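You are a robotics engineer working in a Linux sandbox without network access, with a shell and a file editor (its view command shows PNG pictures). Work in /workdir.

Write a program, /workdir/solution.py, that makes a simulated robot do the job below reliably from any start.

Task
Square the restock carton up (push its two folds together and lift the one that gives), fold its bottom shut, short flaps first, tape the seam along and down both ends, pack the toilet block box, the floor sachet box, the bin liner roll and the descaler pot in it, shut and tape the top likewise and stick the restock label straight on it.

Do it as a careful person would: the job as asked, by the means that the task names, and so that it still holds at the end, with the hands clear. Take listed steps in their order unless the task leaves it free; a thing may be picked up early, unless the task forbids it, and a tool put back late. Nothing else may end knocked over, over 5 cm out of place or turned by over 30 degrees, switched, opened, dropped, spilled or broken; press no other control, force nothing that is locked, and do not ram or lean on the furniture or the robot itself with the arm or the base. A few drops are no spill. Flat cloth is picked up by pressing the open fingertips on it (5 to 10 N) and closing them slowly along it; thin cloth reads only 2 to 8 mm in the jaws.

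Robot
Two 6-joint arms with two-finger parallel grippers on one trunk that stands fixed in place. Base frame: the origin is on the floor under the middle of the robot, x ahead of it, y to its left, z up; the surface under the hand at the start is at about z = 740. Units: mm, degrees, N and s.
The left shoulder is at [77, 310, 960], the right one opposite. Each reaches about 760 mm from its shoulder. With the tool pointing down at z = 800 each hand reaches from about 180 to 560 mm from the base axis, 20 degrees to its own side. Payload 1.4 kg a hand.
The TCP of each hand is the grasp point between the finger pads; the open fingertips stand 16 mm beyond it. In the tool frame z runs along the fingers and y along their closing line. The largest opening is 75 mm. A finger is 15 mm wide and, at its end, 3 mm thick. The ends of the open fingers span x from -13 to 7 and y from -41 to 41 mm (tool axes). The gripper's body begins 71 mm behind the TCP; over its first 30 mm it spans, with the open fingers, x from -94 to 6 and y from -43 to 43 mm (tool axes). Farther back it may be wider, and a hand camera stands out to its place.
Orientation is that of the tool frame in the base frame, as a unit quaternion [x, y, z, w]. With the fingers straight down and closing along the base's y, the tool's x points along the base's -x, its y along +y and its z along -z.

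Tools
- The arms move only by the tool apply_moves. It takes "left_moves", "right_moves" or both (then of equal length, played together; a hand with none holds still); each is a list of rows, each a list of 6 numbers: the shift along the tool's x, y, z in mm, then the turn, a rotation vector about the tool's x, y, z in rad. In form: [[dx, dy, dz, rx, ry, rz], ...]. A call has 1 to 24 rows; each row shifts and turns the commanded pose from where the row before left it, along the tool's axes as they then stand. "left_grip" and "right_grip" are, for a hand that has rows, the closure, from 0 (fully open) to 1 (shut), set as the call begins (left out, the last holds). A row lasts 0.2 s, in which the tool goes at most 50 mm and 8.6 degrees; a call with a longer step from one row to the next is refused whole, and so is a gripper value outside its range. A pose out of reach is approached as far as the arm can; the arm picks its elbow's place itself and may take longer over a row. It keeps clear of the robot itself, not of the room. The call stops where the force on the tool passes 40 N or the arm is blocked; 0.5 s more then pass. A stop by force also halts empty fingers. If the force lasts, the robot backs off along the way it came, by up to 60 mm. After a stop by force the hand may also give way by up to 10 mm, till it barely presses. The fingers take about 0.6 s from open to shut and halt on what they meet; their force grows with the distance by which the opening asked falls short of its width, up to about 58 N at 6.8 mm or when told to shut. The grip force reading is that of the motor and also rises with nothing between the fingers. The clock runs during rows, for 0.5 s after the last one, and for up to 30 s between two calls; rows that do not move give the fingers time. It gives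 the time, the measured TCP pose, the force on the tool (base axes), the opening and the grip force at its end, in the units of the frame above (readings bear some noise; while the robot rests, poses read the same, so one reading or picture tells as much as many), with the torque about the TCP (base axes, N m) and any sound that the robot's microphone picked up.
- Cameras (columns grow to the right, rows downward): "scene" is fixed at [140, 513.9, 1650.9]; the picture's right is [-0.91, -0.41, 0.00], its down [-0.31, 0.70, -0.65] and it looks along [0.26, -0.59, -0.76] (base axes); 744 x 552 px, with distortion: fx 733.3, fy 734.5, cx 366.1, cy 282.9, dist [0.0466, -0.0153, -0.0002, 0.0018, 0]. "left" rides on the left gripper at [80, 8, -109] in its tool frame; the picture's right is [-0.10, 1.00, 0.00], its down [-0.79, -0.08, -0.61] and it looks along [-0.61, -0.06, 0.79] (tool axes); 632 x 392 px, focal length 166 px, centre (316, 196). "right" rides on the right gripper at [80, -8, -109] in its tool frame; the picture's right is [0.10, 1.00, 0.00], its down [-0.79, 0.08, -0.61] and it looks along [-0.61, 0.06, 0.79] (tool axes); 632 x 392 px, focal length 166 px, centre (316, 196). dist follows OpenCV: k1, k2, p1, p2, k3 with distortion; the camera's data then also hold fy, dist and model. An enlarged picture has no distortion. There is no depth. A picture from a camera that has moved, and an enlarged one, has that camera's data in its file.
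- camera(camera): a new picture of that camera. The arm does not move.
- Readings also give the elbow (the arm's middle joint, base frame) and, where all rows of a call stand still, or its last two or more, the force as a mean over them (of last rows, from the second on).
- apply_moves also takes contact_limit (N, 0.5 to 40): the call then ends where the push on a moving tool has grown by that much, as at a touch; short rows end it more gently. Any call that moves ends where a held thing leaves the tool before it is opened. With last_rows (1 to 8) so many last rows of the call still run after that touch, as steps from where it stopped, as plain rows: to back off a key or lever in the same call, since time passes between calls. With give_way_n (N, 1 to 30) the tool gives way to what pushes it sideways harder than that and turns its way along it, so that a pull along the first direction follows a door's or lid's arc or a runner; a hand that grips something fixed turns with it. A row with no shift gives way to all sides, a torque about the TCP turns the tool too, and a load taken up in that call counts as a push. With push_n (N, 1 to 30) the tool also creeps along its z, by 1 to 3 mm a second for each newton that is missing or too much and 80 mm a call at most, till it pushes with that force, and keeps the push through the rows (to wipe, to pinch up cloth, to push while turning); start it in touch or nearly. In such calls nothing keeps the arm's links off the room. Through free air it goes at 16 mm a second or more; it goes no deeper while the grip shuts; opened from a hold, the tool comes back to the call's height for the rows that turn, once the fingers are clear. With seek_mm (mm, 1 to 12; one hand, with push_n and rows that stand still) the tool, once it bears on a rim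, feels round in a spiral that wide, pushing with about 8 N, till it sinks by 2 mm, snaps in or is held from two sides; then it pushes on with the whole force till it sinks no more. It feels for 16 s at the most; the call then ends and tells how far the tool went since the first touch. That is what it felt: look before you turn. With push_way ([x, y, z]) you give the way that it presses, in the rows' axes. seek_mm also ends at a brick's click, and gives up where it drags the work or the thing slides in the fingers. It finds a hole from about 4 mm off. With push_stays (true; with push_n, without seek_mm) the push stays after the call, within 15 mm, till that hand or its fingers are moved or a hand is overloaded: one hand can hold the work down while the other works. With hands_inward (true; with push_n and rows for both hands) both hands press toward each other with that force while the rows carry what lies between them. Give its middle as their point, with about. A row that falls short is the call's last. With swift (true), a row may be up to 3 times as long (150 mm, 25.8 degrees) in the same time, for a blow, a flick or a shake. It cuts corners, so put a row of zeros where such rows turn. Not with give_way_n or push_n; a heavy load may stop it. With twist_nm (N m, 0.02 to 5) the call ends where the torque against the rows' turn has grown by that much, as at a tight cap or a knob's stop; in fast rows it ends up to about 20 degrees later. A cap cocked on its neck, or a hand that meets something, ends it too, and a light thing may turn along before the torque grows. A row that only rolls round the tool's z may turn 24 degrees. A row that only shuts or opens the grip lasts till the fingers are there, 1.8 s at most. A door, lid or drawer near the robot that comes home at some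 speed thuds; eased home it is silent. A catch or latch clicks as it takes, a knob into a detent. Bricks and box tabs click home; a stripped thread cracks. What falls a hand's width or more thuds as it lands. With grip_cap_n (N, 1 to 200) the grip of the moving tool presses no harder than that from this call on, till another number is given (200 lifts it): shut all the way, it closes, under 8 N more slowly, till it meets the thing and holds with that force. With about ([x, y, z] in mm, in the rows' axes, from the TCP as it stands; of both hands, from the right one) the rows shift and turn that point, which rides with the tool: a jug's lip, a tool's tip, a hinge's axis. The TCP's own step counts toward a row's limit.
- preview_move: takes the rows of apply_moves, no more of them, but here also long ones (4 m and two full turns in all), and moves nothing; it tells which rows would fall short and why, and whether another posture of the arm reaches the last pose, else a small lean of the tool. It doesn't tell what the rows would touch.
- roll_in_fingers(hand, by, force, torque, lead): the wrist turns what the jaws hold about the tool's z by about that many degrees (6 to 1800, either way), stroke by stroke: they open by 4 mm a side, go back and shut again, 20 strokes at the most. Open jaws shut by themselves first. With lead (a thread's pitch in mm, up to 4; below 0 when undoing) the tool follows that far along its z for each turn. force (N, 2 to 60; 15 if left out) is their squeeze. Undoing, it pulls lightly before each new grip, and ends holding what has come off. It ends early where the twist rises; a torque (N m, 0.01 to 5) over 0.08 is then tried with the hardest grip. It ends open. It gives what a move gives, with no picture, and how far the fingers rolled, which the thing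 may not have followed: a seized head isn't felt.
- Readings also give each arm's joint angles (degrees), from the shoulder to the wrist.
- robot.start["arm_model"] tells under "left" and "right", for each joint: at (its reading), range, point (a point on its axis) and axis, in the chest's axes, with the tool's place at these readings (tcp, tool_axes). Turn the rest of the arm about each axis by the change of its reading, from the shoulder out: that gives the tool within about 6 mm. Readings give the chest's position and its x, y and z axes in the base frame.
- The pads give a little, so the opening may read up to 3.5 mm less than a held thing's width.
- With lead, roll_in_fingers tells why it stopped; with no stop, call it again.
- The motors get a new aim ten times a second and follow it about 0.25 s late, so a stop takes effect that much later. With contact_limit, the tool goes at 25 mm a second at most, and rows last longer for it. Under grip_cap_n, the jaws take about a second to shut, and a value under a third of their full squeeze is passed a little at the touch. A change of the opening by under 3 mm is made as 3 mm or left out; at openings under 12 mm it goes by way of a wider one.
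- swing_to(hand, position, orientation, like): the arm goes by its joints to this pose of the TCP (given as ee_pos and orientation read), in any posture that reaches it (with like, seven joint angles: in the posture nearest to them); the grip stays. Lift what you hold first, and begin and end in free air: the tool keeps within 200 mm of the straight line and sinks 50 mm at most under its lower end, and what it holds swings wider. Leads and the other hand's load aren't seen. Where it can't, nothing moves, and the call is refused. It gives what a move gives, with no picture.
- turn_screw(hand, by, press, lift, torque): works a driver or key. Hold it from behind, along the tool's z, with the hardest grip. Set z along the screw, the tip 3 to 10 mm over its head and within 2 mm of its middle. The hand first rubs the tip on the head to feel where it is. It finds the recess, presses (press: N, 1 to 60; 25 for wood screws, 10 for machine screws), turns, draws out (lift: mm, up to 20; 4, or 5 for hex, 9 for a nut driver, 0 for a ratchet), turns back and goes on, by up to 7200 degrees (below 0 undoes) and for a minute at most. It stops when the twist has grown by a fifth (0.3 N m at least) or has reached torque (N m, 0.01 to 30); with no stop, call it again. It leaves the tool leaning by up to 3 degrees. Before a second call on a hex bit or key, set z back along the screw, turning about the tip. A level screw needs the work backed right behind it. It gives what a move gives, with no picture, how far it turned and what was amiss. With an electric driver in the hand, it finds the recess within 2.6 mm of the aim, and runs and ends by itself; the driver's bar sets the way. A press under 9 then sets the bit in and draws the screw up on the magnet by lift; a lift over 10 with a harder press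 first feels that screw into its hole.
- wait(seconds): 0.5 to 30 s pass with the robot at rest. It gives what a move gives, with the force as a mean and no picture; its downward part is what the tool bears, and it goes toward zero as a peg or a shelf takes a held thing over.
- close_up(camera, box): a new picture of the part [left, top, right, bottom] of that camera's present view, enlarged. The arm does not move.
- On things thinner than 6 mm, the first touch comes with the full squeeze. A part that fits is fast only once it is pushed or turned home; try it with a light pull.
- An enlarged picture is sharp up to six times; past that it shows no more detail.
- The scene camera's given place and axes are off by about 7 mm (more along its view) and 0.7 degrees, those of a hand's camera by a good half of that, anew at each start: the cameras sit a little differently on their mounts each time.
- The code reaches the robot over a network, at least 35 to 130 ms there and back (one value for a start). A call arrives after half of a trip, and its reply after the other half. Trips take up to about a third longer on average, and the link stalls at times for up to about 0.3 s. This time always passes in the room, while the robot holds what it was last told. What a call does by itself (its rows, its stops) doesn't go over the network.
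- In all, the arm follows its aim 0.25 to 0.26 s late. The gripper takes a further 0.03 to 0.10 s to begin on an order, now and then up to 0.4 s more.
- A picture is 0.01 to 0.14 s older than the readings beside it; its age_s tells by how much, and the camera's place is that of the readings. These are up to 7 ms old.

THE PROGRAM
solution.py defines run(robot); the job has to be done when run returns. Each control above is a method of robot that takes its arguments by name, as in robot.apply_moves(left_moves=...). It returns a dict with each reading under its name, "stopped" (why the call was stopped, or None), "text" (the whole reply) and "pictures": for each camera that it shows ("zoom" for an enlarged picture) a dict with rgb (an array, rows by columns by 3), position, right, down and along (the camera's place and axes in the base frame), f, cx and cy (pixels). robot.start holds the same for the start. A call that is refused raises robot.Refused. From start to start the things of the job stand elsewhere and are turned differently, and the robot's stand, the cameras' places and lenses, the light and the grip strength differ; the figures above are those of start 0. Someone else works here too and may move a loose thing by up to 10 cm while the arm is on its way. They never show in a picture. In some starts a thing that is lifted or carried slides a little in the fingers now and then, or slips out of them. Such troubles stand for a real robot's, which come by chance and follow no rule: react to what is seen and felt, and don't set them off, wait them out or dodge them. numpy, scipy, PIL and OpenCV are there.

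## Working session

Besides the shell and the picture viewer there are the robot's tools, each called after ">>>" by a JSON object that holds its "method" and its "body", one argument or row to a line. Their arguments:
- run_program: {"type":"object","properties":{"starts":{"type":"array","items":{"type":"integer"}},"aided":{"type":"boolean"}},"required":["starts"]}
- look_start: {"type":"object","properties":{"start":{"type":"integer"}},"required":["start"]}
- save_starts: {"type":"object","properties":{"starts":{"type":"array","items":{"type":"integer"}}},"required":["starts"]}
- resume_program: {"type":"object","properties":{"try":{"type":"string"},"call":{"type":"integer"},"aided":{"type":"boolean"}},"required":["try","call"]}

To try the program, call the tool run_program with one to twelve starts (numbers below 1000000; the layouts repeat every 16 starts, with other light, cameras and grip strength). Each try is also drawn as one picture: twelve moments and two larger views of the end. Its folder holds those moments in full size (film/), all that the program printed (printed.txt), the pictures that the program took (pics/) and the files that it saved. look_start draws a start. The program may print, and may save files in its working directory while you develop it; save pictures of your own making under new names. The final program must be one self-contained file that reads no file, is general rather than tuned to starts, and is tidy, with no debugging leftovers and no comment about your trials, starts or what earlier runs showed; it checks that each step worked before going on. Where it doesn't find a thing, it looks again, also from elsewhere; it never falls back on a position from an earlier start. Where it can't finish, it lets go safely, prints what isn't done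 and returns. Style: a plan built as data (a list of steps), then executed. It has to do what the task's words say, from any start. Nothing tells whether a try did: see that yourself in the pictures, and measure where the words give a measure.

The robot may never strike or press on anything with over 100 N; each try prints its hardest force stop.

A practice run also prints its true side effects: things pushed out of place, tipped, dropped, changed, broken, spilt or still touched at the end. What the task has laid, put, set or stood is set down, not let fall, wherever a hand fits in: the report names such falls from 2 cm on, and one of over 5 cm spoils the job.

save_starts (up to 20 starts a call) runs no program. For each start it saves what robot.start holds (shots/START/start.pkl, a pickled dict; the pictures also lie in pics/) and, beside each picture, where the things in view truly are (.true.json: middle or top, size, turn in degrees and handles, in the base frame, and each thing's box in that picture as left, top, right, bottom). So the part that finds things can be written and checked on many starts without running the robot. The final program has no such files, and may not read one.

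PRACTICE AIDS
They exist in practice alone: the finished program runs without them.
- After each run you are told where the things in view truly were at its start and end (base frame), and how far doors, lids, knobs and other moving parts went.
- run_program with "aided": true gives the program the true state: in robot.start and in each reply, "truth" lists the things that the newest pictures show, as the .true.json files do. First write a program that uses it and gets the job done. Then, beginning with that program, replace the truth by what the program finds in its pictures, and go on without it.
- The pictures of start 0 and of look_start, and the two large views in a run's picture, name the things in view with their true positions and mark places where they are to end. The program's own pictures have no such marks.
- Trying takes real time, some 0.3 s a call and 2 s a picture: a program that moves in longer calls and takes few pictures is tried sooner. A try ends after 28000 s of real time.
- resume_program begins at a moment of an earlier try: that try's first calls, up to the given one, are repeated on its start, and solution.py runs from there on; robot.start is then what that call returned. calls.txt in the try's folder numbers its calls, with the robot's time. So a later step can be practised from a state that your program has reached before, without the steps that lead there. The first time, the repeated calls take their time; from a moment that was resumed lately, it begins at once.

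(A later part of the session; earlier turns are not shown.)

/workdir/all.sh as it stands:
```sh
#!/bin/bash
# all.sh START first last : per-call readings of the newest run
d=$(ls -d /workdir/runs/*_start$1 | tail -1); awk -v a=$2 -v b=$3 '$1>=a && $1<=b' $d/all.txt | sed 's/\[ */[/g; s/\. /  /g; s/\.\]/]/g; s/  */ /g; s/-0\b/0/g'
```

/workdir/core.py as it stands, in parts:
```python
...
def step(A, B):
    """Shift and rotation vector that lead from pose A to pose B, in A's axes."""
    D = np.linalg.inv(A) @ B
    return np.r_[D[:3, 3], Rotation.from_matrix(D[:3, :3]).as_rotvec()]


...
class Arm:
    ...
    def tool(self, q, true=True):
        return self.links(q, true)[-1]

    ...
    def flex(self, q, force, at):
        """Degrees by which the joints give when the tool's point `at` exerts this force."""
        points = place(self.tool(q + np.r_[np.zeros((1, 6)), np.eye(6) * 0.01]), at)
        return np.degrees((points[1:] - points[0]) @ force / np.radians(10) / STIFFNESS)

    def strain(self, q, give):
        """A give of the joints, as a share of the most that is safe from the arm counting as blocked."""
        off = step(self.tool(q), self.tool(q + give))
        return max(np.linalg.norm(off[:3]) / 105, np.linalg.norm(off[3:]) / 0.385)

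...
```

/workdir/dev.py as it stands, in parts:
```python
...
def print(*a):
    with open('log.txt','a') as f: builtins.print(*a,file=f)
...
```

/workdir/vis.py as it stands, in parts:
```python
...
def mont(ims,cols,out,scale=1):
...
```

```bash
cd /workdir; python3 - <<'E'
from devjob import *
a=Arm('left')
for q,P in (([54,21,141,-53,106,29],[2,-10,0]),([51,12,136,-34,103,33],[2,-10,0]),([60,18,123,-2,114,20],[2,-10,0])):
    q=np.array(q,float); g=a.flex(q,np.array(P,float),TIP); print(g,step(a.tool(q),a.tool(q+g))*[1,1,1,57,57,57],a.strain(q,g))
a=Arm('right')
for q,P in (([-17,27,157,-80,25,0],[-2,10,0]),([-16,9,151,-45,28,-7],[-2,10,0])):
    q=np.array(q,float); g=a.flex(q,np.array(P,float),TIP); print(g,step(a.tool(q),a.tool(q+g))*[1,1,1,57,57,57],a.strain(q,g))
print(LOW,HIGH,FRICTION,STIFFNESS)
E
grep -n "^30[5-8]" runs/074_start49/calls.txt | cut -c1-600; grep -h ">>" runs/07[0-4]_start*/log.txt | grep -v "heard" | cut -c1-170 | head -30
```

```text
[ 1.6 -0.6 -2.2 -5.4 -5.1  1.6] [-24.5 -49.2   1.1   9.7  -3.7  -3.1] 0.5235421301935178
[ 1.7 -0.4 -2.  -6.1 -5.   1.7] [-22.3 -50.8  -1.9  10.1  -3.4  -2.6] 0.528777368871189
[  1.4  -0.8  -2.5 -10.1  -4.6   1.7] [-56.8 -46.6  -9.2   9.8  -9.9  -5.8] 0.7049737076725776
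[ 2.6  0.3  1.1  1.9 -7.2  1.8] [11.7 40.7  3.9 -9.6  2.   4.6] 0.4950741655176569
[ 2.7  0.2  1.1  2.5 -7.3  1.8] [11.7 41.4  5.5 -9.9  1.6  4.7] 0.5040428976542155
[-148.  -88.    2.  -88.    2. -118.] [173. 118. 175.  88. 178. 118.] [0.3 0.7 0.5 0.5 0.5 0.3] [80.  80.  80.  11.5 11.5 11. ]
305:305 638.0 s apply_moves
306:306 639.4 s apply_moves
307:307 641.1 s apply_moves
308:308 641.1 s close_up
  >> 389 838.8 ['stopped in row 4 (right hand): the held thing left the tool; the commanded pose is now the measured one']
  >> 483 1018.8 ['stopped in row 1 (right hand): the held thing left the tool; the commanded pose is now the measured one']
  >> 236 517.8 ['the right forearm leant on something, up to 8 N']
  >> 286 583.1 ['the right forearm leant on something, up to 8 N']
  >> 288 584.6 ['the right forearm leant on something, up to 8 N']
  >> 289 586.0 ['the right forearm leant on something, up to 8 N']
  >> 293 652.6 ['the right forearm leant on something, up to 6 N']
  >> 311 689.9 ['stopped in row 3 (left hand): the arm was blocked (hand on something outside); the commanded pose is now the measured one']
  >> 201 418.2 ['stopped in row 24 (right hand): the arm was blocked; the commanded pose is now the measured one']
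  >> 205 422.9 ['stopped in row 1 (right hand): the arm was blocked; the commanded pose is now the measured one']
  >> 495 1070.9 ['stopped in row 4 (left hand): the arm was blocked (hand on something outside); the commanded pose is now the measured one']
  >> 522 1132.3 ['stopped in row 4 (left hand): the arm was blocked (hand on something outside); the commanded pose is now the measured one']
  >> 548 1192.0 ['stopped in row 4 (left hand): the arm was blocked (hand on something outside); the commanded pose is now the measured one']
  >> 575 1253.2 ['stopped in row 4 (left hand): the arm was blocked (hand on something outside); the commanded pose is now the measured one']
  >> 602 1313.3 ['stopped in row 4 (left hand): the arm was blocked (hand on something outside); the commanded pose is now the measured one']
  >> 307 641.1 ['stopped in row 3 (left hand): the arm was blocked (hand on something outside); the commanded pose is now the measured one']
  >> 569 1197.2 ['stopped in row 7 (right hand): the force on the tool passed its limit at 40 N (the readings are from after the stop); the commanded pose is now the meas
  >> 303 689.5 ['the right forearm leant on something, up to 9 N']
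  >> 565 1307.6 ["right hand out of reach, approached as far as the arm can: row 7 (row 7: the arm would meet the robot's body; short by 6.0 mm and 1.0 degrees)"]
  >> 295 619.1 ['stopped in row 2 (left hand): the held thing left the tool; the commanded pose is now the measured one']
```

```bash
cd /workdir; ls runs/074_start49 | head; grep -l "311 689.9" runs/07*/log.txt; f=$(grep -l "311 689.9" runs/07*/log.txt); grep -B8 "311 689.9" $f | cut -c1-200; grep -E "^(309|310|311) " $(dirname $f)/all.txt | sed 's/\.\([] ]\)/\1/g; s/  */ /g' | cut -c1-240; grep -E "^(199|200|201|204|205) " runs/071_start39/all.txt | sed 's/\.\([] ]\)/\1/g; s/  */ /g' | cut -c1-240;  grep -E "^(493|494|495) " runs/071_start47/all.txt | sed 's/\.\([] ]\)/\1/g; s/  */ /g' | cut -c1-240; cat ghost.py | head -70
```

```text
all.txt
calls.txt
film
film.png
log.txt
pics
printed.txt
see
solution.py
st
runs/071_start37/log.txt
      [ 446. -130.  876.] hd 136 z [   0.    0. -100.] bB90 bW92 fB90 lB90 lT0 lW88 rB90 rT0 rW88
clamped 248 #299 t658 | l [370. -31. 884.] err [-7. -2. -2.] F[-7.  8.  2.] w0 | r [ 474. -256.  889.] err [5. 5. 3.] F[ 9. -7.  0.] w0
      [ 447. -130.  876.] hd 120 z [  -0.    0. -100.] bB90 bT-1 bW92 fB90 fT1 lB90 lT0 lW88 rB90
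  see 29 carton 2 [ 451. -133.  876.] 115 [65. 37.] ERR [ 2. -3. -0.] 0.7
   turn the carton left score 0.94 room 20.0 z [ 0.6 -0.4 -0.7]
   [-0.4 -0.7  0.6] 84.0
   turn the carton right score 0.36 room 5.0 z [ 0.5  0.9 -0.1]
   [0.1 0.8 0.6] 55.0
  >> 311 689.9 ['stopped in row 3 (left hand): the arm was blocked (hand on something outside); the commanded pose is now the measured one']
309 686.4 | l [348 -14 860] e[-1 33 -7] P[0 0 0] F[-6 11 3] w75 q[ 59 18 118 5 115 31] | r [ 471 -296 872] e[ 19 -28 5] P[0 0 0] F[ 3 -9 0] w74 q[-23 24 143 -48 15 -22]
310 687.9 | l [353 -10 861] e[ 4 36 -6] P[ 4 -9 0] F[-8 22 4] w75 q[ 58 18 117 5 115 31] | r [ 466 -288 871] e[ 14 -20 4] P[-4 9 0] F[ 1 -16 3] w73 q[-22 24 144 -49 15 -20]
311 689.9 | l [359 16 876] e[0 0 0] P[0 0 0] F[0 1 0] w74 q[ 54 17 112 18 111 33] | r [ 466 -279 899] e[0 0 0] P[0 0 0] F[-1 0 -1] w74 q[-20 14 136 -16 17 -30]
200 412.1 | l [393 -60 934] e[3 2 4] P[ -0 -0 -15] F[-2 4 18] w44 q[49 29 79 41 94 4] | r [ 457 -526 812] e[-0 -3 -4] P[0 0 0] F[-1 2 -8] w22 q[-41 43 86 50 78 99]
201 418.2 | l [400 -65 945] e[0 0 0] P[0 0 0] F[1 1 3] w44 q[48 29 79 40 94 5] | r [ 701 -328 1027] e[0 0 0] P[0 0 0] F[ 0 -1 -1] w22 q[-25 24 81 -3 78 49]
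204 421.6 | l [400 -66 950] e[ 1 -1 5] P[0 0 0] F[-1 2 1] w64 q[48 29 77 41 94 5] | r [ 701 -328 1026] e[-1 0 -1] P[0 0 0] F[ 0 -1 -1] w22 q[-25 24 81 -3 78 49]
205 422.9 | l [402 -66 953] e[0 0 0] P[0 0 0] F[-0 0 2] w64 q[48 28 77 41 94 4] | r [ 695 -329 1008] e[0 0 0] P[0 0 0] F[-0 -0 -2] w22 q[-25 25 81 -2 78 48]
493 1065.4 | l [432 -17 907] e[ 2 7 -0] P[0 0 0] F[-5 5 -0] w44 q[ 41 15 116 -0 91 -1] | r [ 490 -188 848] e[-3 -2 -1] P[ 0 0 -9] F[-1 0 10] w0 q[12 44 70 54 93 36]
494 1069.0 | l [395 -67 850] e[ 2 -1 3] P[ -0 -0 -10] F[ 1 0 12] w44 q[ 50 23 121 -15 97 5] | r [ 490 -188 848] e[-3 -2 -1] P[ 0 0 -9] F[-0 -1 12] w0 q[12 44 70 54 93 36]
495 1070.9 | l [405 -78 866] e[0 0 0] P[0 0 0] F[-1 1 1] w44 q[ 50 23 121 -19 97 6] | r [ 490 -188 850] e[0 0 0] P[0 0 0] F[-1 0 1] w0 q[12 44 70 54 93 36]
"""kinematic ghost of the Job, for planning studies"""
import os,traceback,sys,numpy as np,builtins,pickle
sys.path.insert(0,'/workdir')
from job import *
np.set_printoptions(precision=1,suppress=True,linewidth=200)
class Ghost(Job):
    def __init__(s,L=None):
        s.take=lambda r:r; s.rest=lambda a:None
        Job.__init__(s,type('R',(),{'start':{}})); del s.rest
        s.scores=[]; s.heard='snap rip'; s.loud=False
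        for a in s.arms:
            a.read=a.joints(pose([300,400*a.side,1000],leaning(0,15,0)))[0]; a.width=40; s.rest(a)
            a.eye=pose([80,8*a.side,-109],axes([-.605,-.06*a.side,.794],[-.098*a.side,.995,0])); a.focal=166
        if L is not None: s.at=pickle.load(open('/workdir/sv/at.pkl','rb'))[L]
    def note(s,*a):
        keys=[x if isinstance(x,str) else None for x in a]
        if 'score' in keys: s.scores.append((a[0],a[1][0],round(float(a[keys.index('score')+1]),2)))
        if s.loud: print('  ',*a)
    def watch(s,*a,**k): pass
    roller=sighted=watch
    def glance(s,*a,**k): return [0]
    def shows(s,v,p,c): return 0 if c=='white' else 1
    def settle(s,*a): pass
    realign=settle
    def locate(s,*a,**k): return True
    n=0
    def gun_seat(s):
        s.n+=1; return np.array([0,0,float(os.environ.get('PIV',0))*(s.n%5!=1)])
    def move(s,tracks,push=None,width=None,**k):
        for a,t in tracks.items():
            t=np.reshape(t,(-1,4,4)); q,room=a.joints(t)
            if room.min()<3:
                s.scores.append(('LOW',a.name[0],round(float(room.min()),1)))
                if room.min()<1 and os.environ.get('V'): print('   low',a.name,q[room.argmin()],[f.lineno for f in traceback.extract_stack() if f.filename.endswith(('job.py','scene.py'))])
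            a.aim=t[-1]; a.read=q[-1]-a.offset
            if width and a in width: a.width=width[a] or {25:47,200:20}.get(k.get('grip_cap_n'),3 if len(t)==1 else 0)
Model.agreement=lambda s,p,*a: np.ones((2,len(p)))
Model.fit=lambda s,v,T,*a: (T,np.ones(2),2)
import scene as _sc
```

```bash
cd /workdir; ./all.sh 59 306 316 | cut -c1-200; echo; ./all.sh 59 266 272 | cut -c1-200; python3 - <<'E'
from devjob import *
import glob
# misses after free travel: count by step
from vis import mont
fs=[glob.glob(f'runs/074_start{s}/w/{n:04d}*')[0] for s,n in ((59,316),(59,319))]
mont([cv2.imread(f)[...,::-1] for f in fs],2,'v/a.png',0.9)
E
sed -n 1,149p core.py | grep -n -A12 "^FINGER\|^def stances\|^def pieces\|^TRUNK\|^SWEEP" | head -70
```

```text
309 675.1 | l [370 -60 931] e[11 -8 27] P[0 0 0] F[2 0 4] w74 q[60 16 138 -47 125 25] | r [477 -279 919] e[0 0 -1] P[0 0 0] F[1 0 -2] w0 q[-22 49 81 75 32 74]
310 676.2 | l [370 -61 931] e[11 -8 27] P[0 0 0] F[0 2 6] w74 q[60 16 138 -47 125 25] | r [478 -291 953] e[0 -1 -1] P[0 0 0] F[4 -3 0] w0 q[-24 43 82 76 31 77]
312 687.1 | l [372 -55 931] e[14 -3 27] P[0 0 0] F[0 3 6] w74 q[60 16 138 -48 127 25] | r [455 -288 895] e[18 -23 -2] P[0 0 0] F[5 -4 -5] w73 q[-23 21 138 -35 15 -39]
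313 689.2 | l [400 -22 918] e[22 14 51] P[0 0 0] F[-8 16 10] w75 q[60 22 135 -56 133 24] | r [491 -311 883] e[29 -45 16] P[0 0 0] F[3 -12 2] w72 q[-23 28 142 -57 18 -32]
314 690.7 | l [403 -24 919] e[24 13 52] P[3 -9 0] F[-10 24 9] w75 q[60 23 135 -56 132 24] | r [488 -306 878] e[25 -41 11] P[-3 9 0] F[4 -22 3] w72 q[-22 29 143 -58 18 -31]
315 691.9 | l [419 -2 938] e[33 32 38] P[3 -9 0] F[-2 16 -1] w75 q[55 15 131 -37 129 28] | r [469 -283 880] e[-1 -20 -20] P[-3 9 0] F[2 -14 -8] w72 q[-19 18 137 -18 20 -41]

267 585.3 | l [414 -17 885] e[-7 0 -1] P[2 -8 0] F[-7 8 1] w0 q[24 29 123 -22 50 81] | r [475 -261 887] e[4 0 1] P[-2 8 0] F[6 -10 -2] w0 q[-20 50 86 66 31 77]
268 587.8 | l [412 3 915] e[2 2 0] P[0 0 0] F[-1 -2 -3] w0 q[21 23 124 -14 48 78] | r [480 -279 916] e[2 -1 -3] P[0 0 0] F[1 0 -2] w0 q[-22 50 78 77 32 73]
269 589.3 | l [435 16 964] e[2 1 -1] P[0 0 0] F[-1 -1 -2] w0 q[18 18 118 -3 48 88] | r [480 -279 916] e[2 -1 -3] P[0 0 0] F[1 0 -2] w0 q[-22 50 78 77 32 73]
272 596.6 | l [379 -60 950] e[15 -11 45] P[0 0 0] F[3 2 6] w74 q[58 15 138 -51 123 22] | r [480 -279 917] e[2 -1 -2] P[0 0 0] F[1 -1 -2] w0 q[-22 50 78 77 32 73]
98:def pieces(A, B, mm, deg):
99-    """How many steps of this length and angle it takes from A to B."""
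100-    s = step(A, B)
101-    return int(np.ceil(max(np.linalg.norm(s[:3]) / mm, np.degrees(np.linalg.norm(s[3:])) / deg, 1)))
102-
103-
104-def block(T, size, centre=NONE):
105-    """An obstacle: a box of this size about a point of the frame T."""
106-    return place(T, centre), T[:3, :3], np.asarray(size) / 2
107-
108-
109-def clearance(centres, radii, obstacles):
110-    """Smallest gap between spheres and obstacles, which are blocks or (centres, radii) of spheres."""
--
133:SWEEP = np.array([8, 8, 6, 4, 3, 2.5])                          # mm that a degree sweeps
134-TIP = np.array([-1.0, 0.0, 13.0])
135:FINGER = [(-4, 12, 3), (2, 12, 3), (-14, 0, 4), (2, 0, 4), (-23, -10, 5), (2, -10, 5), (-31, -20, 6.5),
136-          (-14, -20, 6.5), (1, -20, 6.5), (-42, -30, 8.5), (0, -30, 8.5), (-54, -40, 11), (-28, -40, 11),
137-          (-1, -40, 11), (-80, -60, 16), (-44, -60, 16), (-6, -60, 16)]
138:TRUNK = [block(pose([0, 0, 895]), (250, 800, 40)), block(pose([-30, 0, 1250]), (120, 140, 700)),
139-         block(pose([0, 0, 431]), (336, 880, 862))]
140-NOTHING = np.zeros((0, 4))
141-
142-
143:def stances(apart=12):
144-    """Orientations of a hand, evenly spread from pointing down to a little above level."""
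145-    head, tilt = np.transpose([(head, tilt) for tilt in range(0, 100, apart)
146-                               for head in np.linspace(0, 360, int(360 / apart * sin(tilt)) + 1, endpoint=False)])
147-    return (leaning(head, tilt, 0.0)[:, None] @ spin(UP, np.arange(0, 360, apart))).reshape(-1, 3, 3)
148-
149-
```

View /workdir/v/a.png

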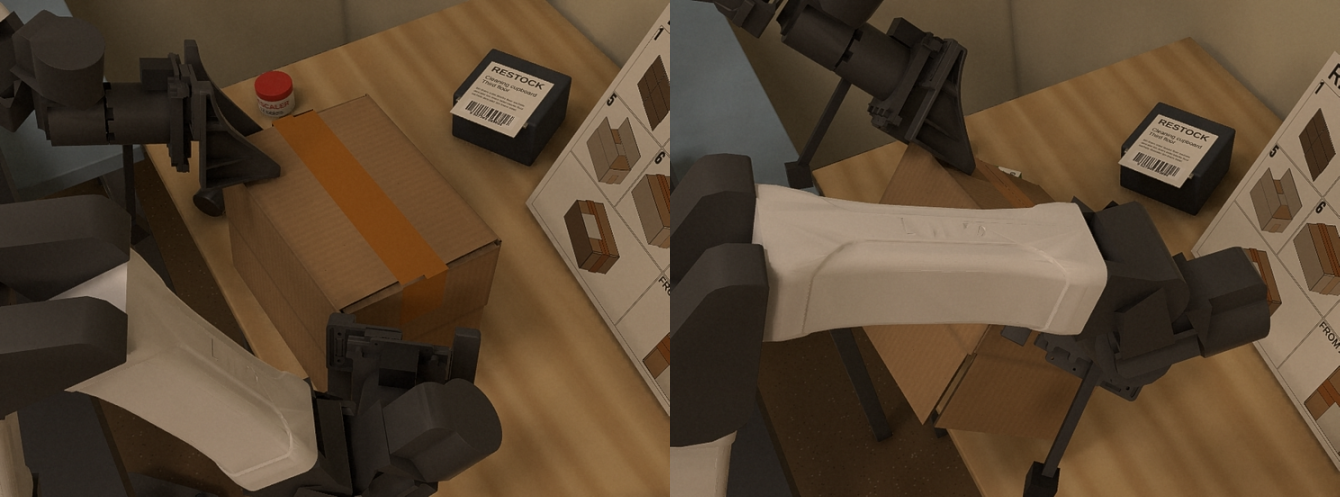

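```bash
cd /workdir; awk '/^##### 5/{f=1} f' runs/074_start61/log.txt | cut -c1-190 | head -24; awk '/^##### 9/{f=1} f' runs/074_start52/log.txt | cut -c1-220 | head -52
```

```text
##### 5 spread the long bottom flaps t 269.4 call 140 cpu 98 real 818 MB 288 1921
   astride both score 0.69 [ -2. -10.   2.] [ 5. -4.  7.] [ 2. -9.  4.] [ 8. -4.  5.]
  see 17 carton 1 [ 451. -126.  876.] 101 [64. 31.] ERR [ 3.  4. -1.] 4.4
spread #149 t305 | l [ 316. -151.  995.] err [25. -0.  8.] F[9. 2. 7.] w66 | r [ 605. -105.  987.] err [-6. -1. -2.] F[-6. -2.  6.] w66
      [ 449. -130.  876.] hd 96 z [   0.    0. -100.] bB-45 bT-1 bW98 fB-15 fT3 lB0 lW82 rB0 rW82
free #151 t308 | l [ 369. -132. 1035.] err [-1.  2. -1.] F[ 2. -4.  0.] w66 | r [ 531. -117. 1059.] err [-1.  3. -3.] F[ 2.  1. -2.] w66
      [ 433. -132.  876.] hd 93 z [  -1.    1. -100.] bB-20 bW96 fB-2 fT2 lB0 lT0 lW84 rB0 rW84
##### 6 fold the short bottom flaps in t 308.1 call 151 cpu 103 real 872 MB 288 1910
   astride both score 0.4 [ 0. -9.  5.] [5. 8. 4.] [2. 9. 4.] [ 7. -5.  5.]
  see 18 carton 2 [ 438. -132.  876.] 95 [69. 35.] ERR [ 3.  2. -0.] 2.2
short in #157 t337 | l [419. -56. 991.] err [-4. -1. -1.] F[-7.  9. -0.] w36 | r [ 477. -190. 1001.] err [2. 8. 9.] F[ 4. -3.  6.] w36
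      [ 442. -149.  876.] hd 96 z [  -0.    0. -100.] bB-20 bW85 fB-3 lB10 lT0 lW95 rB45 rT0 rW95
   lag [-0.5 -2.9]
short in #159 t342 | l [437. -76. 931.] err [15.  3. 29.] F[ 6. -2. 13.] w35 | r [ 468. -170.  917.] err [ 6.  8. 20.] F[-8.  2.  9.] w35
      [ 463. -182.  876.] hd 96 z [   0.   -1. -100.] bB-23 bT5 bW98 fB20 lB-9 lT0 lW82 rB74 rW82
   lag [25.6 21.3]
free #161 t344 | l [417. -61. 963.] err [ -3.   8. -14.] F[-2.  1. -4.] w34 | r [ 462. -184.  972.] err [-2.  4.  0.] F[ 4.  1. -0.] w36
      [ 445. -167.  896.] hd 94 z [  -2.    5. -100.] bB-20 bT0 bW107 fB7 lB-7 lT0 lW73 rB37 rW73
  see 19 carton 2 [ 446. -116.  876.] 82 [64.  6.] ERR [ 16.  18. -46.] -12.6
  see 20 carton 4 [ 378. -136.  876.] 100 [71.  5.] ERR [-20.   6. -67.] 15.0
  see 21 carton 4 [587. -84. 876.] 113 [68.  9.] ERR [ 29.  -6. -44.] -16.4
  see 22 carton 4 [581. -88. 876.] 113 [74. 10.] ERR [ 22. -10. -44.] -16.4
PRINT Could not fold the short bottom flaps in: the carton is not to be found.
!!!!! TROUBLE Failed('the carton is not to be found') [804, 426, 90]
##### 9 bend the far bottom flap t 467.4 call 209 cpu 147 real 1192 MB 288 2125
   hold a long flap left score 0.31 room 29.0 z [ 0.4 -0.8 -0.4]
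bent #216 t488 | l [398. -75. 984.] err [11.  7. 36.] F[-2. 12. 23.] w8 | r [ 446. -227.  937.] err [-11.  -9.   5.] F[-8. -3. 14.] w0
      [ 421. -159.  888.] hd 128 z [ 11.   9. -99.] bB47 bW91 fB23 lB86 lT-1 lW89 rB92 rT1 rW89
##### 10 shut the far bottom flap t 494.3 call 219 cpu 148 real 1237 MB 288 2154
   hold the flaps left score 0.97 room 32.0 z [ 0.4 -0.5 -0.8]
held #225 t508 | l [398. -82. 939.] err [34. 19.  9.] F[ 0.  6. 17.] w44 | r [ 456. -218.  969.] err [-1. -1. -3.] F[-2. -1. -4.] w0
      [ 401. -174.  876.] hd 129 z [   0.    0. -100.] bB26 bT-2 bW91 fB29 lB87 lT-1 lW89 rB86 rW89
   bears left [ 82.3 -38.1   9.6]
  see 22 carton 2 [ 402. -179.  876.] 129 [71. 22.] ERR [ 2. -4. -0.] 0.4
##### 11 tape the bottom t 510.0 call 228 cpu 150 real 1264 MB 288 2218
  see 23 tape gun 1 [ 621. -573.  769.] 31 [77. 43.] ERR [-1.  4.  0.] 1.1
gripped #234 t522 | l [397. -83. 938.] err [33. 18.  8.] F[ 0.  5. 18.] w44 | r [ 436. -645.  754.] err [-2. -1. -2.] F[-3.  4.  2.] w22
      [ 400. -176.  876.] hd 129 z [   0.    0. -100.] bB26 bT-3 bW91 fB29 lB87 lT-1 lW89 rB86 rW89
   seat [ 3.9  0.6 -3.5] 0.93
   seat [ 2.1  2.6 -1.9] 0.91
(-133.0, -66.0, 80.0, 5.0, 0.0) #241 roller [-127.7    3.2  -65.8] err [5.3 3.2 0.2] gam 79 tilt [-0.3  0.2] F [-9.8 -2.  -3.1] w 21.8 L [ 76. -57.  64.] rip 0 
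(-133.0, -7.0, 80.0, 5.0, -0.8) #242 roller [-128.1    1.7   -9.9] err [-0.4  1.7 -2.9] gam 80 tilt [0.  0.1] F [-5.2 -0.1 -7.7] w 21.8 L [ 76. -57.  64.] rip 0 
PRINT Could not tape the bottom: the tape does not take on the end wall.
!!!!! TROUBLE Failed('the tape does not take on the end wall') [804, 609]
trouble #243 t541 | l [397. -84. 940.] err [33. 17. 10.] F[ 0.  5. 18.] w44 | r [ 535. -322. 1103.] err [-1. -1. -3.] F[ 3. -4. -8.] w22
      [ 399. -177.  876.] hd 129 z [   0.    0. -100.] bB26 bT-4 bW91 fB29 lB87 lT-1 lW89 rB86
lowered #257 t571 | l [304. 451. 989.] err [ 0. -0.  1.] F[3. 1. 1.] w64 | r [ 436. -647.  757.] err [-3. -3.  1.] F[-1.  1. -2.] w22
      rT1 rW90
  see 24 carton 1 [ 401. -160.  876.] 126 [69. 25.] ERR [ 5. -0. -0.] 0.4
##### 4 lay the tape gun ready t 582.2 call 263 cpu 153 real 1399 MB 288 2109
##### 5 spread the long bottom flaps t 582.2 call 263 cpu 153 real 1399 MB 288 2109
##### 6 fold the short bottom flaps in t 582.2 call 263 cpu 153 real 1399 MB 288 2109
##### 7 bend the near bottom flap over them t 582.2 call 263 cpu 153 real 1399 MB 288 2109
##### 8 shut the near bottom flap t 582.2 call 263 cpu 153 real 1399 MB 288 2109
   off goal [ 10.5  51.9   0.    0.    0.  -10.3]
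   shove both score 0.58 [ 0.5 -0.7 -0.5] [-0.1  0.7 -0.7]
clamped 247 #279 t615 | l [301. -82. 885.] err [ 1. -0. -1.] F[-6.  9.  2.] w0 | r [ 452. -277.  887.] err [-2.  1.  1.] F[-1. -4.  1.] w0
      [ 404. -156.  876.] hd 129 z [   0.    0. -100.] bW90 fB27 fT1 lB85 lT-1 lW90 rB84 rT1 rW90
clamped 247 #282 t617 | l [316. -77. 885.] err [ 1. -0. -1.] F[-7.  7.  1.] w0 | r [ 485. -258.  886.] err [-2.  2.  0.] F[-1. -5.  1.] w0
      [ 427. -141.  876.] hd 134 z [   0.    0. -100.] bW90 fB27 fT0 lB85 lT-1 lW90 rB84 rT1 rW90
  see 25 carton 2 [ 445. -135.  876.] 137 [57. 21.] ERR [ 5. -1. -0.] 1.3
  see 26 carton 4 [ 444. -135.  876.] 137 [64. 25.] ERR [ 4. -2. -0.] 0.9
   hold the flaps left score 1.02 room 15.0 z [ 0.4 -0.3 -0.9]
   fold a long flap right score 1.79 z [ 0.4  0.2 -0.9] [ 0.4  0.2 -0.9]
near shut #294 t641 | l [ 372.  -62. 1053.] err [ 1.  1. -3.] F[-1.  3. -2.] w0 | r [ 460. -208.  898.] err [-20.  -9. -34.] F[ 0. -0.  1.] w0
      [467. -90. 876.] hd 145 z [  -0.   -1. -100.] bB22 bW90 fB28 fT-1 lB85 lW90 rB85 rT1 rW90
   bears right [-61.6  41.8 -31.1]
PRINT Could not shut the near bottom flap: the near flap does not lie flat.
!!!!! TROUBLE Failed('the near flap does not lie flat') [804, 485, 349]
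trouble #295 t641 | l [ 372.  -62. 1053.] err [ 1.  1. -3.] F[-1.  3. -2.] w0 | r [ 460. -208.  898.] err [-20.  -9. -34.] F[ 0. -0.  1.] w0
      [467. -90. 876.] hd 145 z [  -0.   -1. -100.] bB22 bW90 fB28 fT-1 lB85 lW90 rB85 rT1 rW90
  see 27 carton 1 [468. -82. 876.] 144 [69. 24.] ERR [-0.  2. -0.] -1.8
##### 8 shut the near bottom flap t 664.6 call 307 cpu 161 real 1524 MB 288 2076
   off goal [ 16.6 -50.3   0.    0.    0.    8.5]
   shove both score 0.44 [ 0.6 -0.6 -0.5] [ 0.1  0.9 -0.3]
clamped 248 #322 t697 | l [337. -52. 884.] err [ 1.  1. -2.] F[-7.  9.  1.] w0 | r [ 534. -204.  887.] err [-0.  3.  1.] F[12. -5.  1.] w0
```

```bash
cd /workdir; awk '/^##### 5/{f=1} f' runs/074_start52/log.txt | cut -c1-200 | head -34; python3 - <<'E'
import cv2,glob
from vis import mont
fs=sorted(glob.glob('runs/074_start52/w/0[12]*'))
fs=[f for f in fs if 180<=int(f.split('/')[-1][:4])<=226][-6:]
print(fs)
fs+=[glob.glob(f'runs/074_start61/w/{n:04d}*')[0] for n in (151,157,159)]
mont([cv2.imread(f)[...,::-1] for f in fs],3,'v/a.png',0.65)
E
```

```text
##### 5 spread the long bottom flaps t 273.0 call 133 cpu 97 real 827 MB 288 1917
   astride both score 0.51 [ 3. -9.  3.] [ 7. -5.  4.] [ 3. -9.  2.] [ 7. -4.  6.]
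  see 16 carton 1 [ 437. -139.  876.] 101 [54. 28.] ERR [ 3. -2. -1.] 3.3
spread #141 t303 | l [ 293. -167.  996.] err [17.  0. 13.] F[ 7. -0.  6.] w66 | r [ 585. -115.  989.] err [-11.  -3.   1.] F[-14.  -3.   4.] w66
      [ 439. -137.  877.] hd 97 z [  -0.    0. -100.] bB-33 bT4 bW93 fB-32 fT-2 lB0 lW87 rB0 rW87
free #143 t307 | l [ 361. -152. 1063.] err [ 1.  3. -5.] F[-5.  1. -4.] w66 | r [ 513. -125. 1065.] err [-1. -0. -3.] F[-2.  2. -3.] w66
      [ 435. -138.  877.] hd 97 z [   0.    0. -100.] bB-14 bT1 bW93 fB-13 fT0 lB0 lW87 rB0 rW87
##### 6 fold the short bottom flaps in t 306.6 call 143 cpu 102 real 873 MB 288 1910
   astride both score 0.4 [ 0. -9.  5.] [5. 8. 4.] [-0. 10.  3.] [ 7. -5.  5.]
  see 17 carton 2 [ 441. -139.  876.] 99 [71. 38.] ERR [ 6. -1. -0.] 0.6
short in #149 t338 | l [414. -59. 989.] err [-2.  8. -3.] F[-8. 12. -0.] w36 | r [ 454. -218.  989.] err [ 2. -6.  0.] F[ 6. -6.  5.] w36
      [ 436. -140.  876.] hd 98 z [  -0.   -0. -100.] bB-14 bW92 fB-13 lB25 lT1 lW88 rB24 rT0 rW88
   lag [5.9 6.1]
short in #151 t342 | l [ 411. -102.  928.] err [ -5. -12.  26.] F[-7.  0. 11.] w36 | r [ 435. -198.  891.] err [-6. -5. -6.] F[5. 2. 3.] w36
      [ 440. -138.  879.] hd 92 z [   0.   -3. -100.] bB-14 bW92 fB-11 fT-8 lB102 lW88 rB137 rT0 rW88
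   lag [28.3 -6.9]
free #153 t344 | l [412. -78. 973.] err [-2.  2. -4.] F[-1.  0. -2.] w36 | r [ 440. -201.  972.] err [-2.  1.  0.] F[-1.  1. -3.] w36
      [ 435. -136.  876.] hd 89 z [   0.    0. -100.] bB-14 bW92 fB-10 lB61 lT1 lW88 rB73 rT0 rW88
  see 18 carton 2 [ 434. -140.  876.] 90 [72. 27.] ERR [-2. -4. -0.] 2.0
##### 7 bend the near bottom flap over them t 346.3 call 156 cpu 125 real 965 MB 288 2017
   hold the short flaps right score 1.43 room 21.0 z [-0.1  0.6 -0.8]
   hold a long flap left score 0.62 room 10.0 z [ 0.1 -1.  -0.3]
barred #165 t373 | l [335. -51. 981.] err [ 1.  3. -6.] F[-2.  5.  7.] w3 | r [455. -88. 942.] err [ 6. -4. 17.] F[ 4. -4. 14.] w0
      [ 433. -121.  876.] hd 92 z [   1.    1. -100.] bB-13 bT1 bW86 fB-14 lB79 lT1 lW94 rB80 rW94
bent #169 t383 | l [432. -57. 998.] err [27. -3. 46.] F[-1.  3. 14.] w4 | r [ 457.  -99. 1021.] err [ 7. -2.  1.] F[ 4.  0. -0.] w0
      [ 460. -138.  887.] hd 81 z [-22.   3. -97.] bB-13 bW90 fB24 fT-1 lB83 lT-6 lW90 rB84 rW90
turned #173 t391 | l [352. -98. 968.] err [-7. -5.  7.] F[-2. -1.  4.] w3 | r [ 451.  -99. 1022.] err [ 2. -2.  2.] F[ 3.  0. -0.] w0
      [ 427. -137.  879.] hd 125 z [  -4.   -3. -100.] bB-13 bW89 fB52 fT-1 lB87 lT-1 lW91 rB88 rW91
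  see 19 carton 2 [ 433. -135.  876.] 123 [73. 28.] ERR [ 7.  2. -3.] -1.8
##### 8 shut the near bottom flap t 394.3 call 176 cpu 134 real 1067 MB 288 2029
   off goal [  5.1  12.    0.    0.    0.  -12.9]
   aside left score -1.0
   shove both score 0.58 [ 0.5 -0.7 -0.5] [ 0.1  0.9 -0.5]
clamped 250 #193 t441 | l [328. -55. 883.] err [ 2.  4. -3.] F[-5.  9.  1.] w0 | r [ 471. -260.  885.] err [-2.  1. -1.] F[-4. -2.  0.] w0
['runs/074_start52/w/0193 clamped 250.png', 'runs/074_start52/w/0196 clamped 251.png', 'runs/074_start52/w/0206 near shut.png', 'runs/074_start52/w/0216 bent.png', 'runs/074_start52/w/0225 held.png']
```

View /workdir/v/a.png

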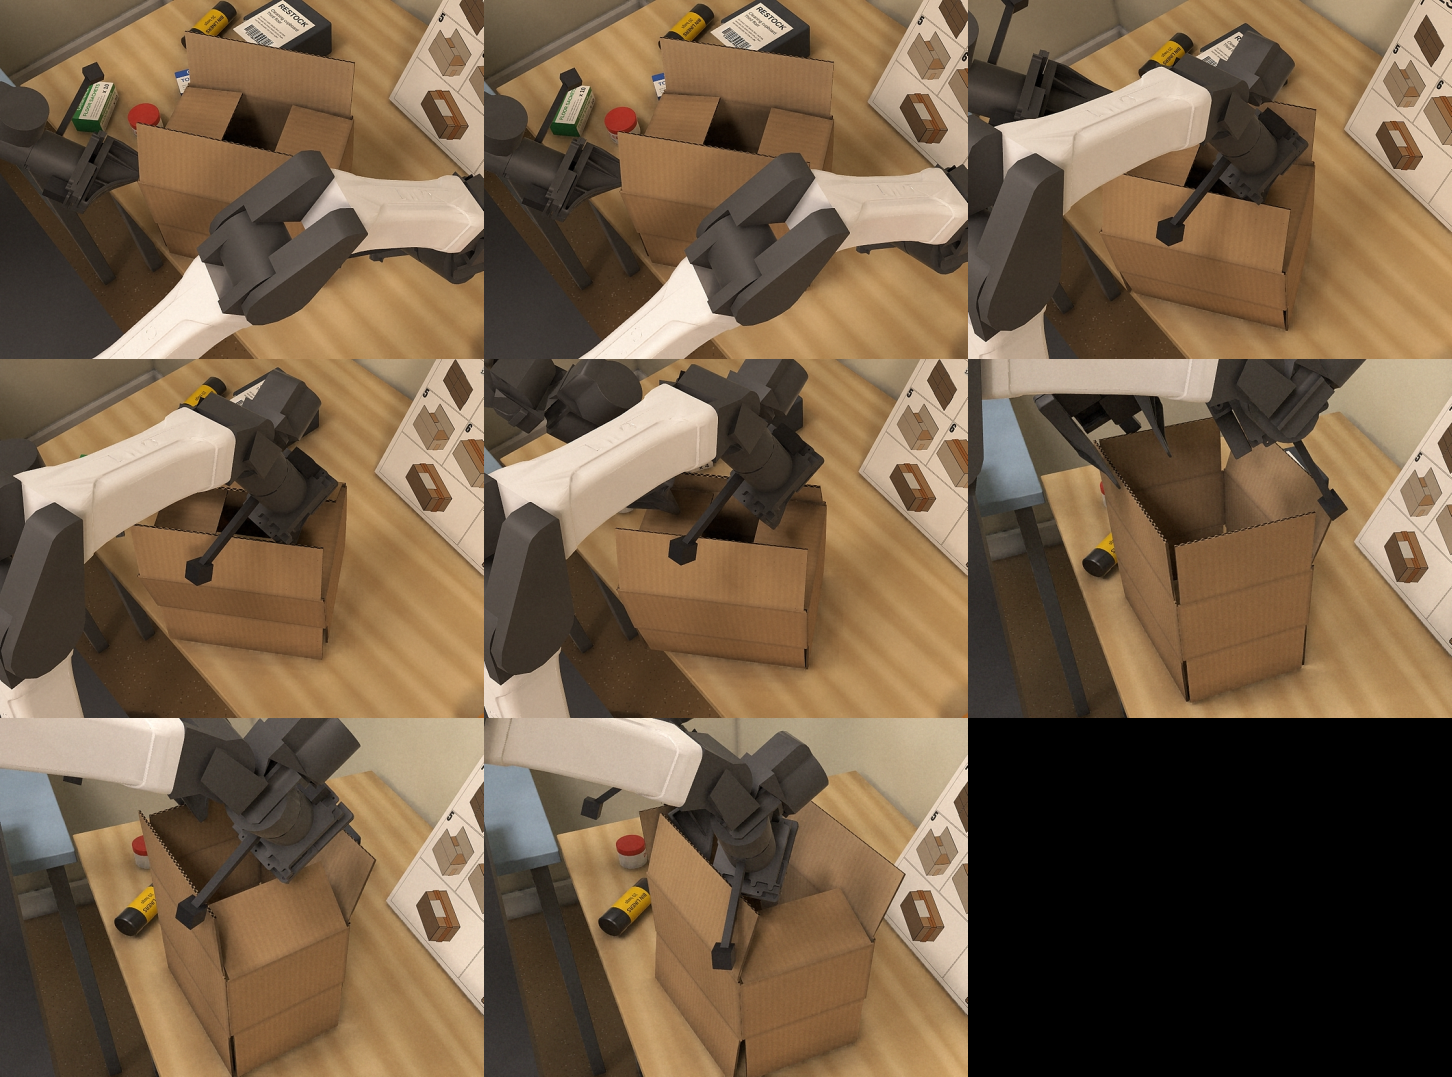

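```bash
cd /workdir; for d in runs/071_start* runs/074_start*; do echo $d $(grep -A1 "off goal" $d/log.txt | grep -v "^--" | sed -E 's/ +/ /g; s/0\. 0\. //; s/off goal//; s/aside left score/a/' | cut -c1-40| head -6 | tr '\n' ' ') ' SPREAD' $(grep -A1 "^spread" $d/log.txt | grep -oE "(bB|fB|bT|fT)-[0-9]{2}" | tr '\n' ' '); done; grep -h -A1 "^bent" runs/074_start*/log.txt | grep -oE "z \[.*" | cut -c1-70 | head -50 | paste - - | head -30
```

```text
runs/071_start36  SPREAD
runs/071_start37 [-2.4 -5.8 0. 0.6] fold a long flap right score 1.86 z [ 0 [-0.6 -7.1 0. 0.6] fold a long flap right score 2.03 z [ 0  SPREAD bB-46 fB-15 bT-14 fT-46
runs/071_start38 [-1.1 1.9 0. -1.2] fold a long flap right score 1.86 z [ 0 [ 0.5 -13.3 0. 1.8] fold a long flap right score 1.78 z [ 0  SPREAD bB-49 fB-14 bT-18 fT-44
runs/071_start39 [-1.7 -8.2 0. 0.8] fold a long flap right score 1.86 z [ 0 [ -3.8 -11.4 0. 0.2] fold a long flap right score 1.57 z [ 0 [ 1. -12.4 0. 1.5] fold a long flap right score 2.03 z [ 0  SPREAD bB-43 fB-28 bT-12 fT-45
runs/071_start40 [ -0.8 -11.2 0. 1.4] fold a long flap right score 1.86 z [ 0 [ -2.9 -21.5 0. 4. ] fold a long flap right score 1.88 z [ 0  SPREAD bB-46 fB-14 bT-14 fT-49
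runs/071_start42 [ -5.7 -11.8 0. -0.3] fold a long flap right score 1.86 z [ 0 [ 8.7 -10.7 0. 0.6] fold a long flap right score 2.03 z [ 0  SPREAD bB-40 fB-14 bT-14 fT-50
runs/071_start43 [ 1. -9. 0. 0.3] fold a long flap right score 1.86 z [ 0 [ -1.9 -16.2 0. 1.7] fold a long flap right score 1.95 z [ 0 [ 6.1 -56.1 0. -5. ] shove both score 0.6 [ 0.5 -0.7 -0.5] [  SPREAD bB-40 fB-28 bT-14 fT-47
runs/071_start45  SPREAD
runs/071_start47 [-4.6 -5.5 0. 0.2] fold a long flap right score 1.56 z [ 0 [ -2.2 -11. 0. 2.1] fold a long flap right score 1.51 z [ 0 [ -3.3 -13.2 0. 2.5] fold a long flap right score 1.55 z [ 0  SPREAD bB-48 fB-14 bT-12 fT-46
runs/074_start49 [ 1.3 -10.7 0. 1.1] a 1.11  SPREAD bB-39 fB-24
runs/074_start50 [-0.9 -8.7 0. -0.3] a 1.11 [-0.6 -3.1 0. -0.5] a 1.11  SPREAD bB-46 fB-13 bT-14 fT-45
runs/074_start52 [ 5.1 12. 0. -12.9] a -1.0 [ 10.5 51.9 0. -10.3] shove both score 0.58 [ 0.5 -0.7 -0.5] [ 16.6 -50.3 0. 8.5] shove both score 0.44 [ 0.6 -0.6 -0.5]  SPREAD bB-33 fB-32 bT-15 fT-47
runs/074_start53 [ 5.5 -5.8 0. 0.1] a 1.11 [ 3.7 -2.5 0. -0.1] a 1.15 [-19.4 -4.2 0. 3. ] a 1.55  SPREAD bB-49 fB-15 bT-19 fT-46
runs/074_start54 [-3.6 -3. 0. -0.6] a 0.77 [-1.2 -5.1 0. 0.2] a 1.15  SPREAD bB-50 fB-16 bT-15 fT-48
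runs/074_start55 [-3.2 -8.1 0. 1.8] a 1.15 [ 1.4 -12.6 0. 1.8] a 1.55  SPREAD bB-46 fB-14 bT-15 fT-46
runs/074_start57 [-0.7 -5.7 0. 0.3] a 1.11 [-0.1 -7.4 0. 1.6] a 1.11  SPREAD bB-48 fB-15 bT-15 fT-41
runs/074_start58  SPREAD
runs/074_start59 [ -3.7 -10.6 0. -0.6] a 0.85  SPREAD bB-44 fB-14
runs/074_start61  SPREAD bB-45 fB-15
runs/074_start62 [-3.9 -6.8 0. -0.3] a 1.11 [-2.1 -8.1 0. 0. ] a 1.11  SPREAD bB-46 fB-15 bT-23 fT-44
runs/074_start63 [-2.6 -9.7 0. 0.7] a 1.11 [ 1.5 -13.2 0. 1.9] a 1.55  SPREAD bB-48 fB-13 bT-14 fT-44
z [  -1.    0. -100.] bB-17 bW90 fB65 fT0 lB88 lT0 lW90 rB88 rW90	z [  -0.   -0. -100.] bB72 bT3 bW92 fB90 fT-1 lB90 lT0 lW88 rB90
z [  -1.    1. -100.] bB-20 bW92 fB63 fT5 lB89 lT0 lW88 rB87 rW88	z [   0.    0. -100.] bB71 bW92 fB90 lB90 lT0 lW88 rB90 rT1 rW88
z [ -0.  -0. 100.] bB90 bT65 bW92 fB90 fT-20 lB90 lT87 lW88 rT89	z [  0.  -0. 100.] bT90 bW92 fT70 lB90 lT90 lW88 rB90 rT90 rW88
z [-22.   3. -97.] bB-13 bW90 fB24 fT-1 lB83 lT-6 lW90 rB84 rW90	z [ 11.   9. -99.] bB47 bW91 fB23 lB86 lT-1 lW89 rB92 rT1 rW89
z [  -1.    0. -100.] bB-22 bW92 fB65 fT1 lB89 lT0 lW88 rB87 rW88	z [   0.    0. -100.] bB70 bW92 fB90 lB90 lT0 lW88 rB90 rT0 rW88
z [ -0.  -0. 100.] bB90 bT66 bW92 fB90 fT-20 lB90 lT87 lW88 rT89	z [ -0.  -0. 100.] bB90 bT90 bW92 fB90 fT70 lB90 lT90 lW88 rW88
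z [  -1.    1. -100.] bB-22 bW92 fB64 fT4 lB89 lT0 lW88 rB87 rW88	z [   0.    0. -100.] bB70 bW92 fB90 lB90 lT0 lW88 rB90 rT0 rW88
z [ -0.  -0. 100.] bB90 bT65 bW92 fB90 fT-22 lB90 lT87 lW88 rT89	z [ -0.  -0. 100.] bT90 bW92 fT70 lB90 lT90 lW88 rB90 rT90 rW88
z [  -1.    1. -100.] bB-20 bW92 fB64 fT3 lB89 lT0 lW88 rB87 rW88	z [   0.    0. -100.] bB71 bW92 fB90 lB90 lT0 lW88 rB90 rT0 rW88
z [ -0.  -0. 100.] bB90 bT66 bW92 fB90 fT-20 lB90 lT87 lW88 rT89	z [  0.   0. 100.] bT90 bW92 fT71 lB90 lT90 lW88 rB90 rT90 rW88
z [  -1.    0. -100.] bB-21 bW92 fB64 fT0 lB89 lT0 lW88 rB88 rW88	z [  -0.   -0. -100.] bB71 bT2 bW92 fB90 fT0 lB90 lT0 lW88 rB90
z [ -0.  -0. 100.] bB90 bT65 bW92 fB90 fT-18 lB90 lT87 lW88 rT89	z [  0.   0. 100.] bB90 bT90 bW92 fB90 fT71 lB90 lT90 lW88
z [  -1.    1. -100.] bB-18 bW92 fB63 fT4 lB89 lT0 lW88 rB87 rW88	z [  -0.   -0. -100.] bB71 bW92 fB90 lB90 lT0 lW88 rB90 rT0 rW88
z [  -1.    1. -100.] bB-20 bW92 fB64 fT2 lB89 lT1 lW88 rB87 rW88	z [   0.    0. -100.] bB70 bW92 fB90 lB90 lT1 lW88 rB90 rT0 rW88
z [ -0.  -0. 100.] bB90 bT65 bW92 fB90 fT-19 lB90 lT87 lW88 rT89	z [  0.   0. 100.] bT90 bW92 fT70 lB90 lT90 lW88 rB90 rT90 rW88
z [  -1.    0. -100.] bB-21 bW92 fB64 fT0 lB89 lT1 lW88 rB87 rW88	z [  -0.   -0. -100.] bB71 bW92 fB90 lB90 lT1 lW88 rB90 rT0 rW88
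z [ -0.  -0. 100.] bB90 bT65 bW92 fB90 fT-19 lB90 lT87 lW88 rT89	z [  0.   0. 100.] bT90 bW92 fT71 lB90 lT90 lW88 rB90 rT90 rW88
```

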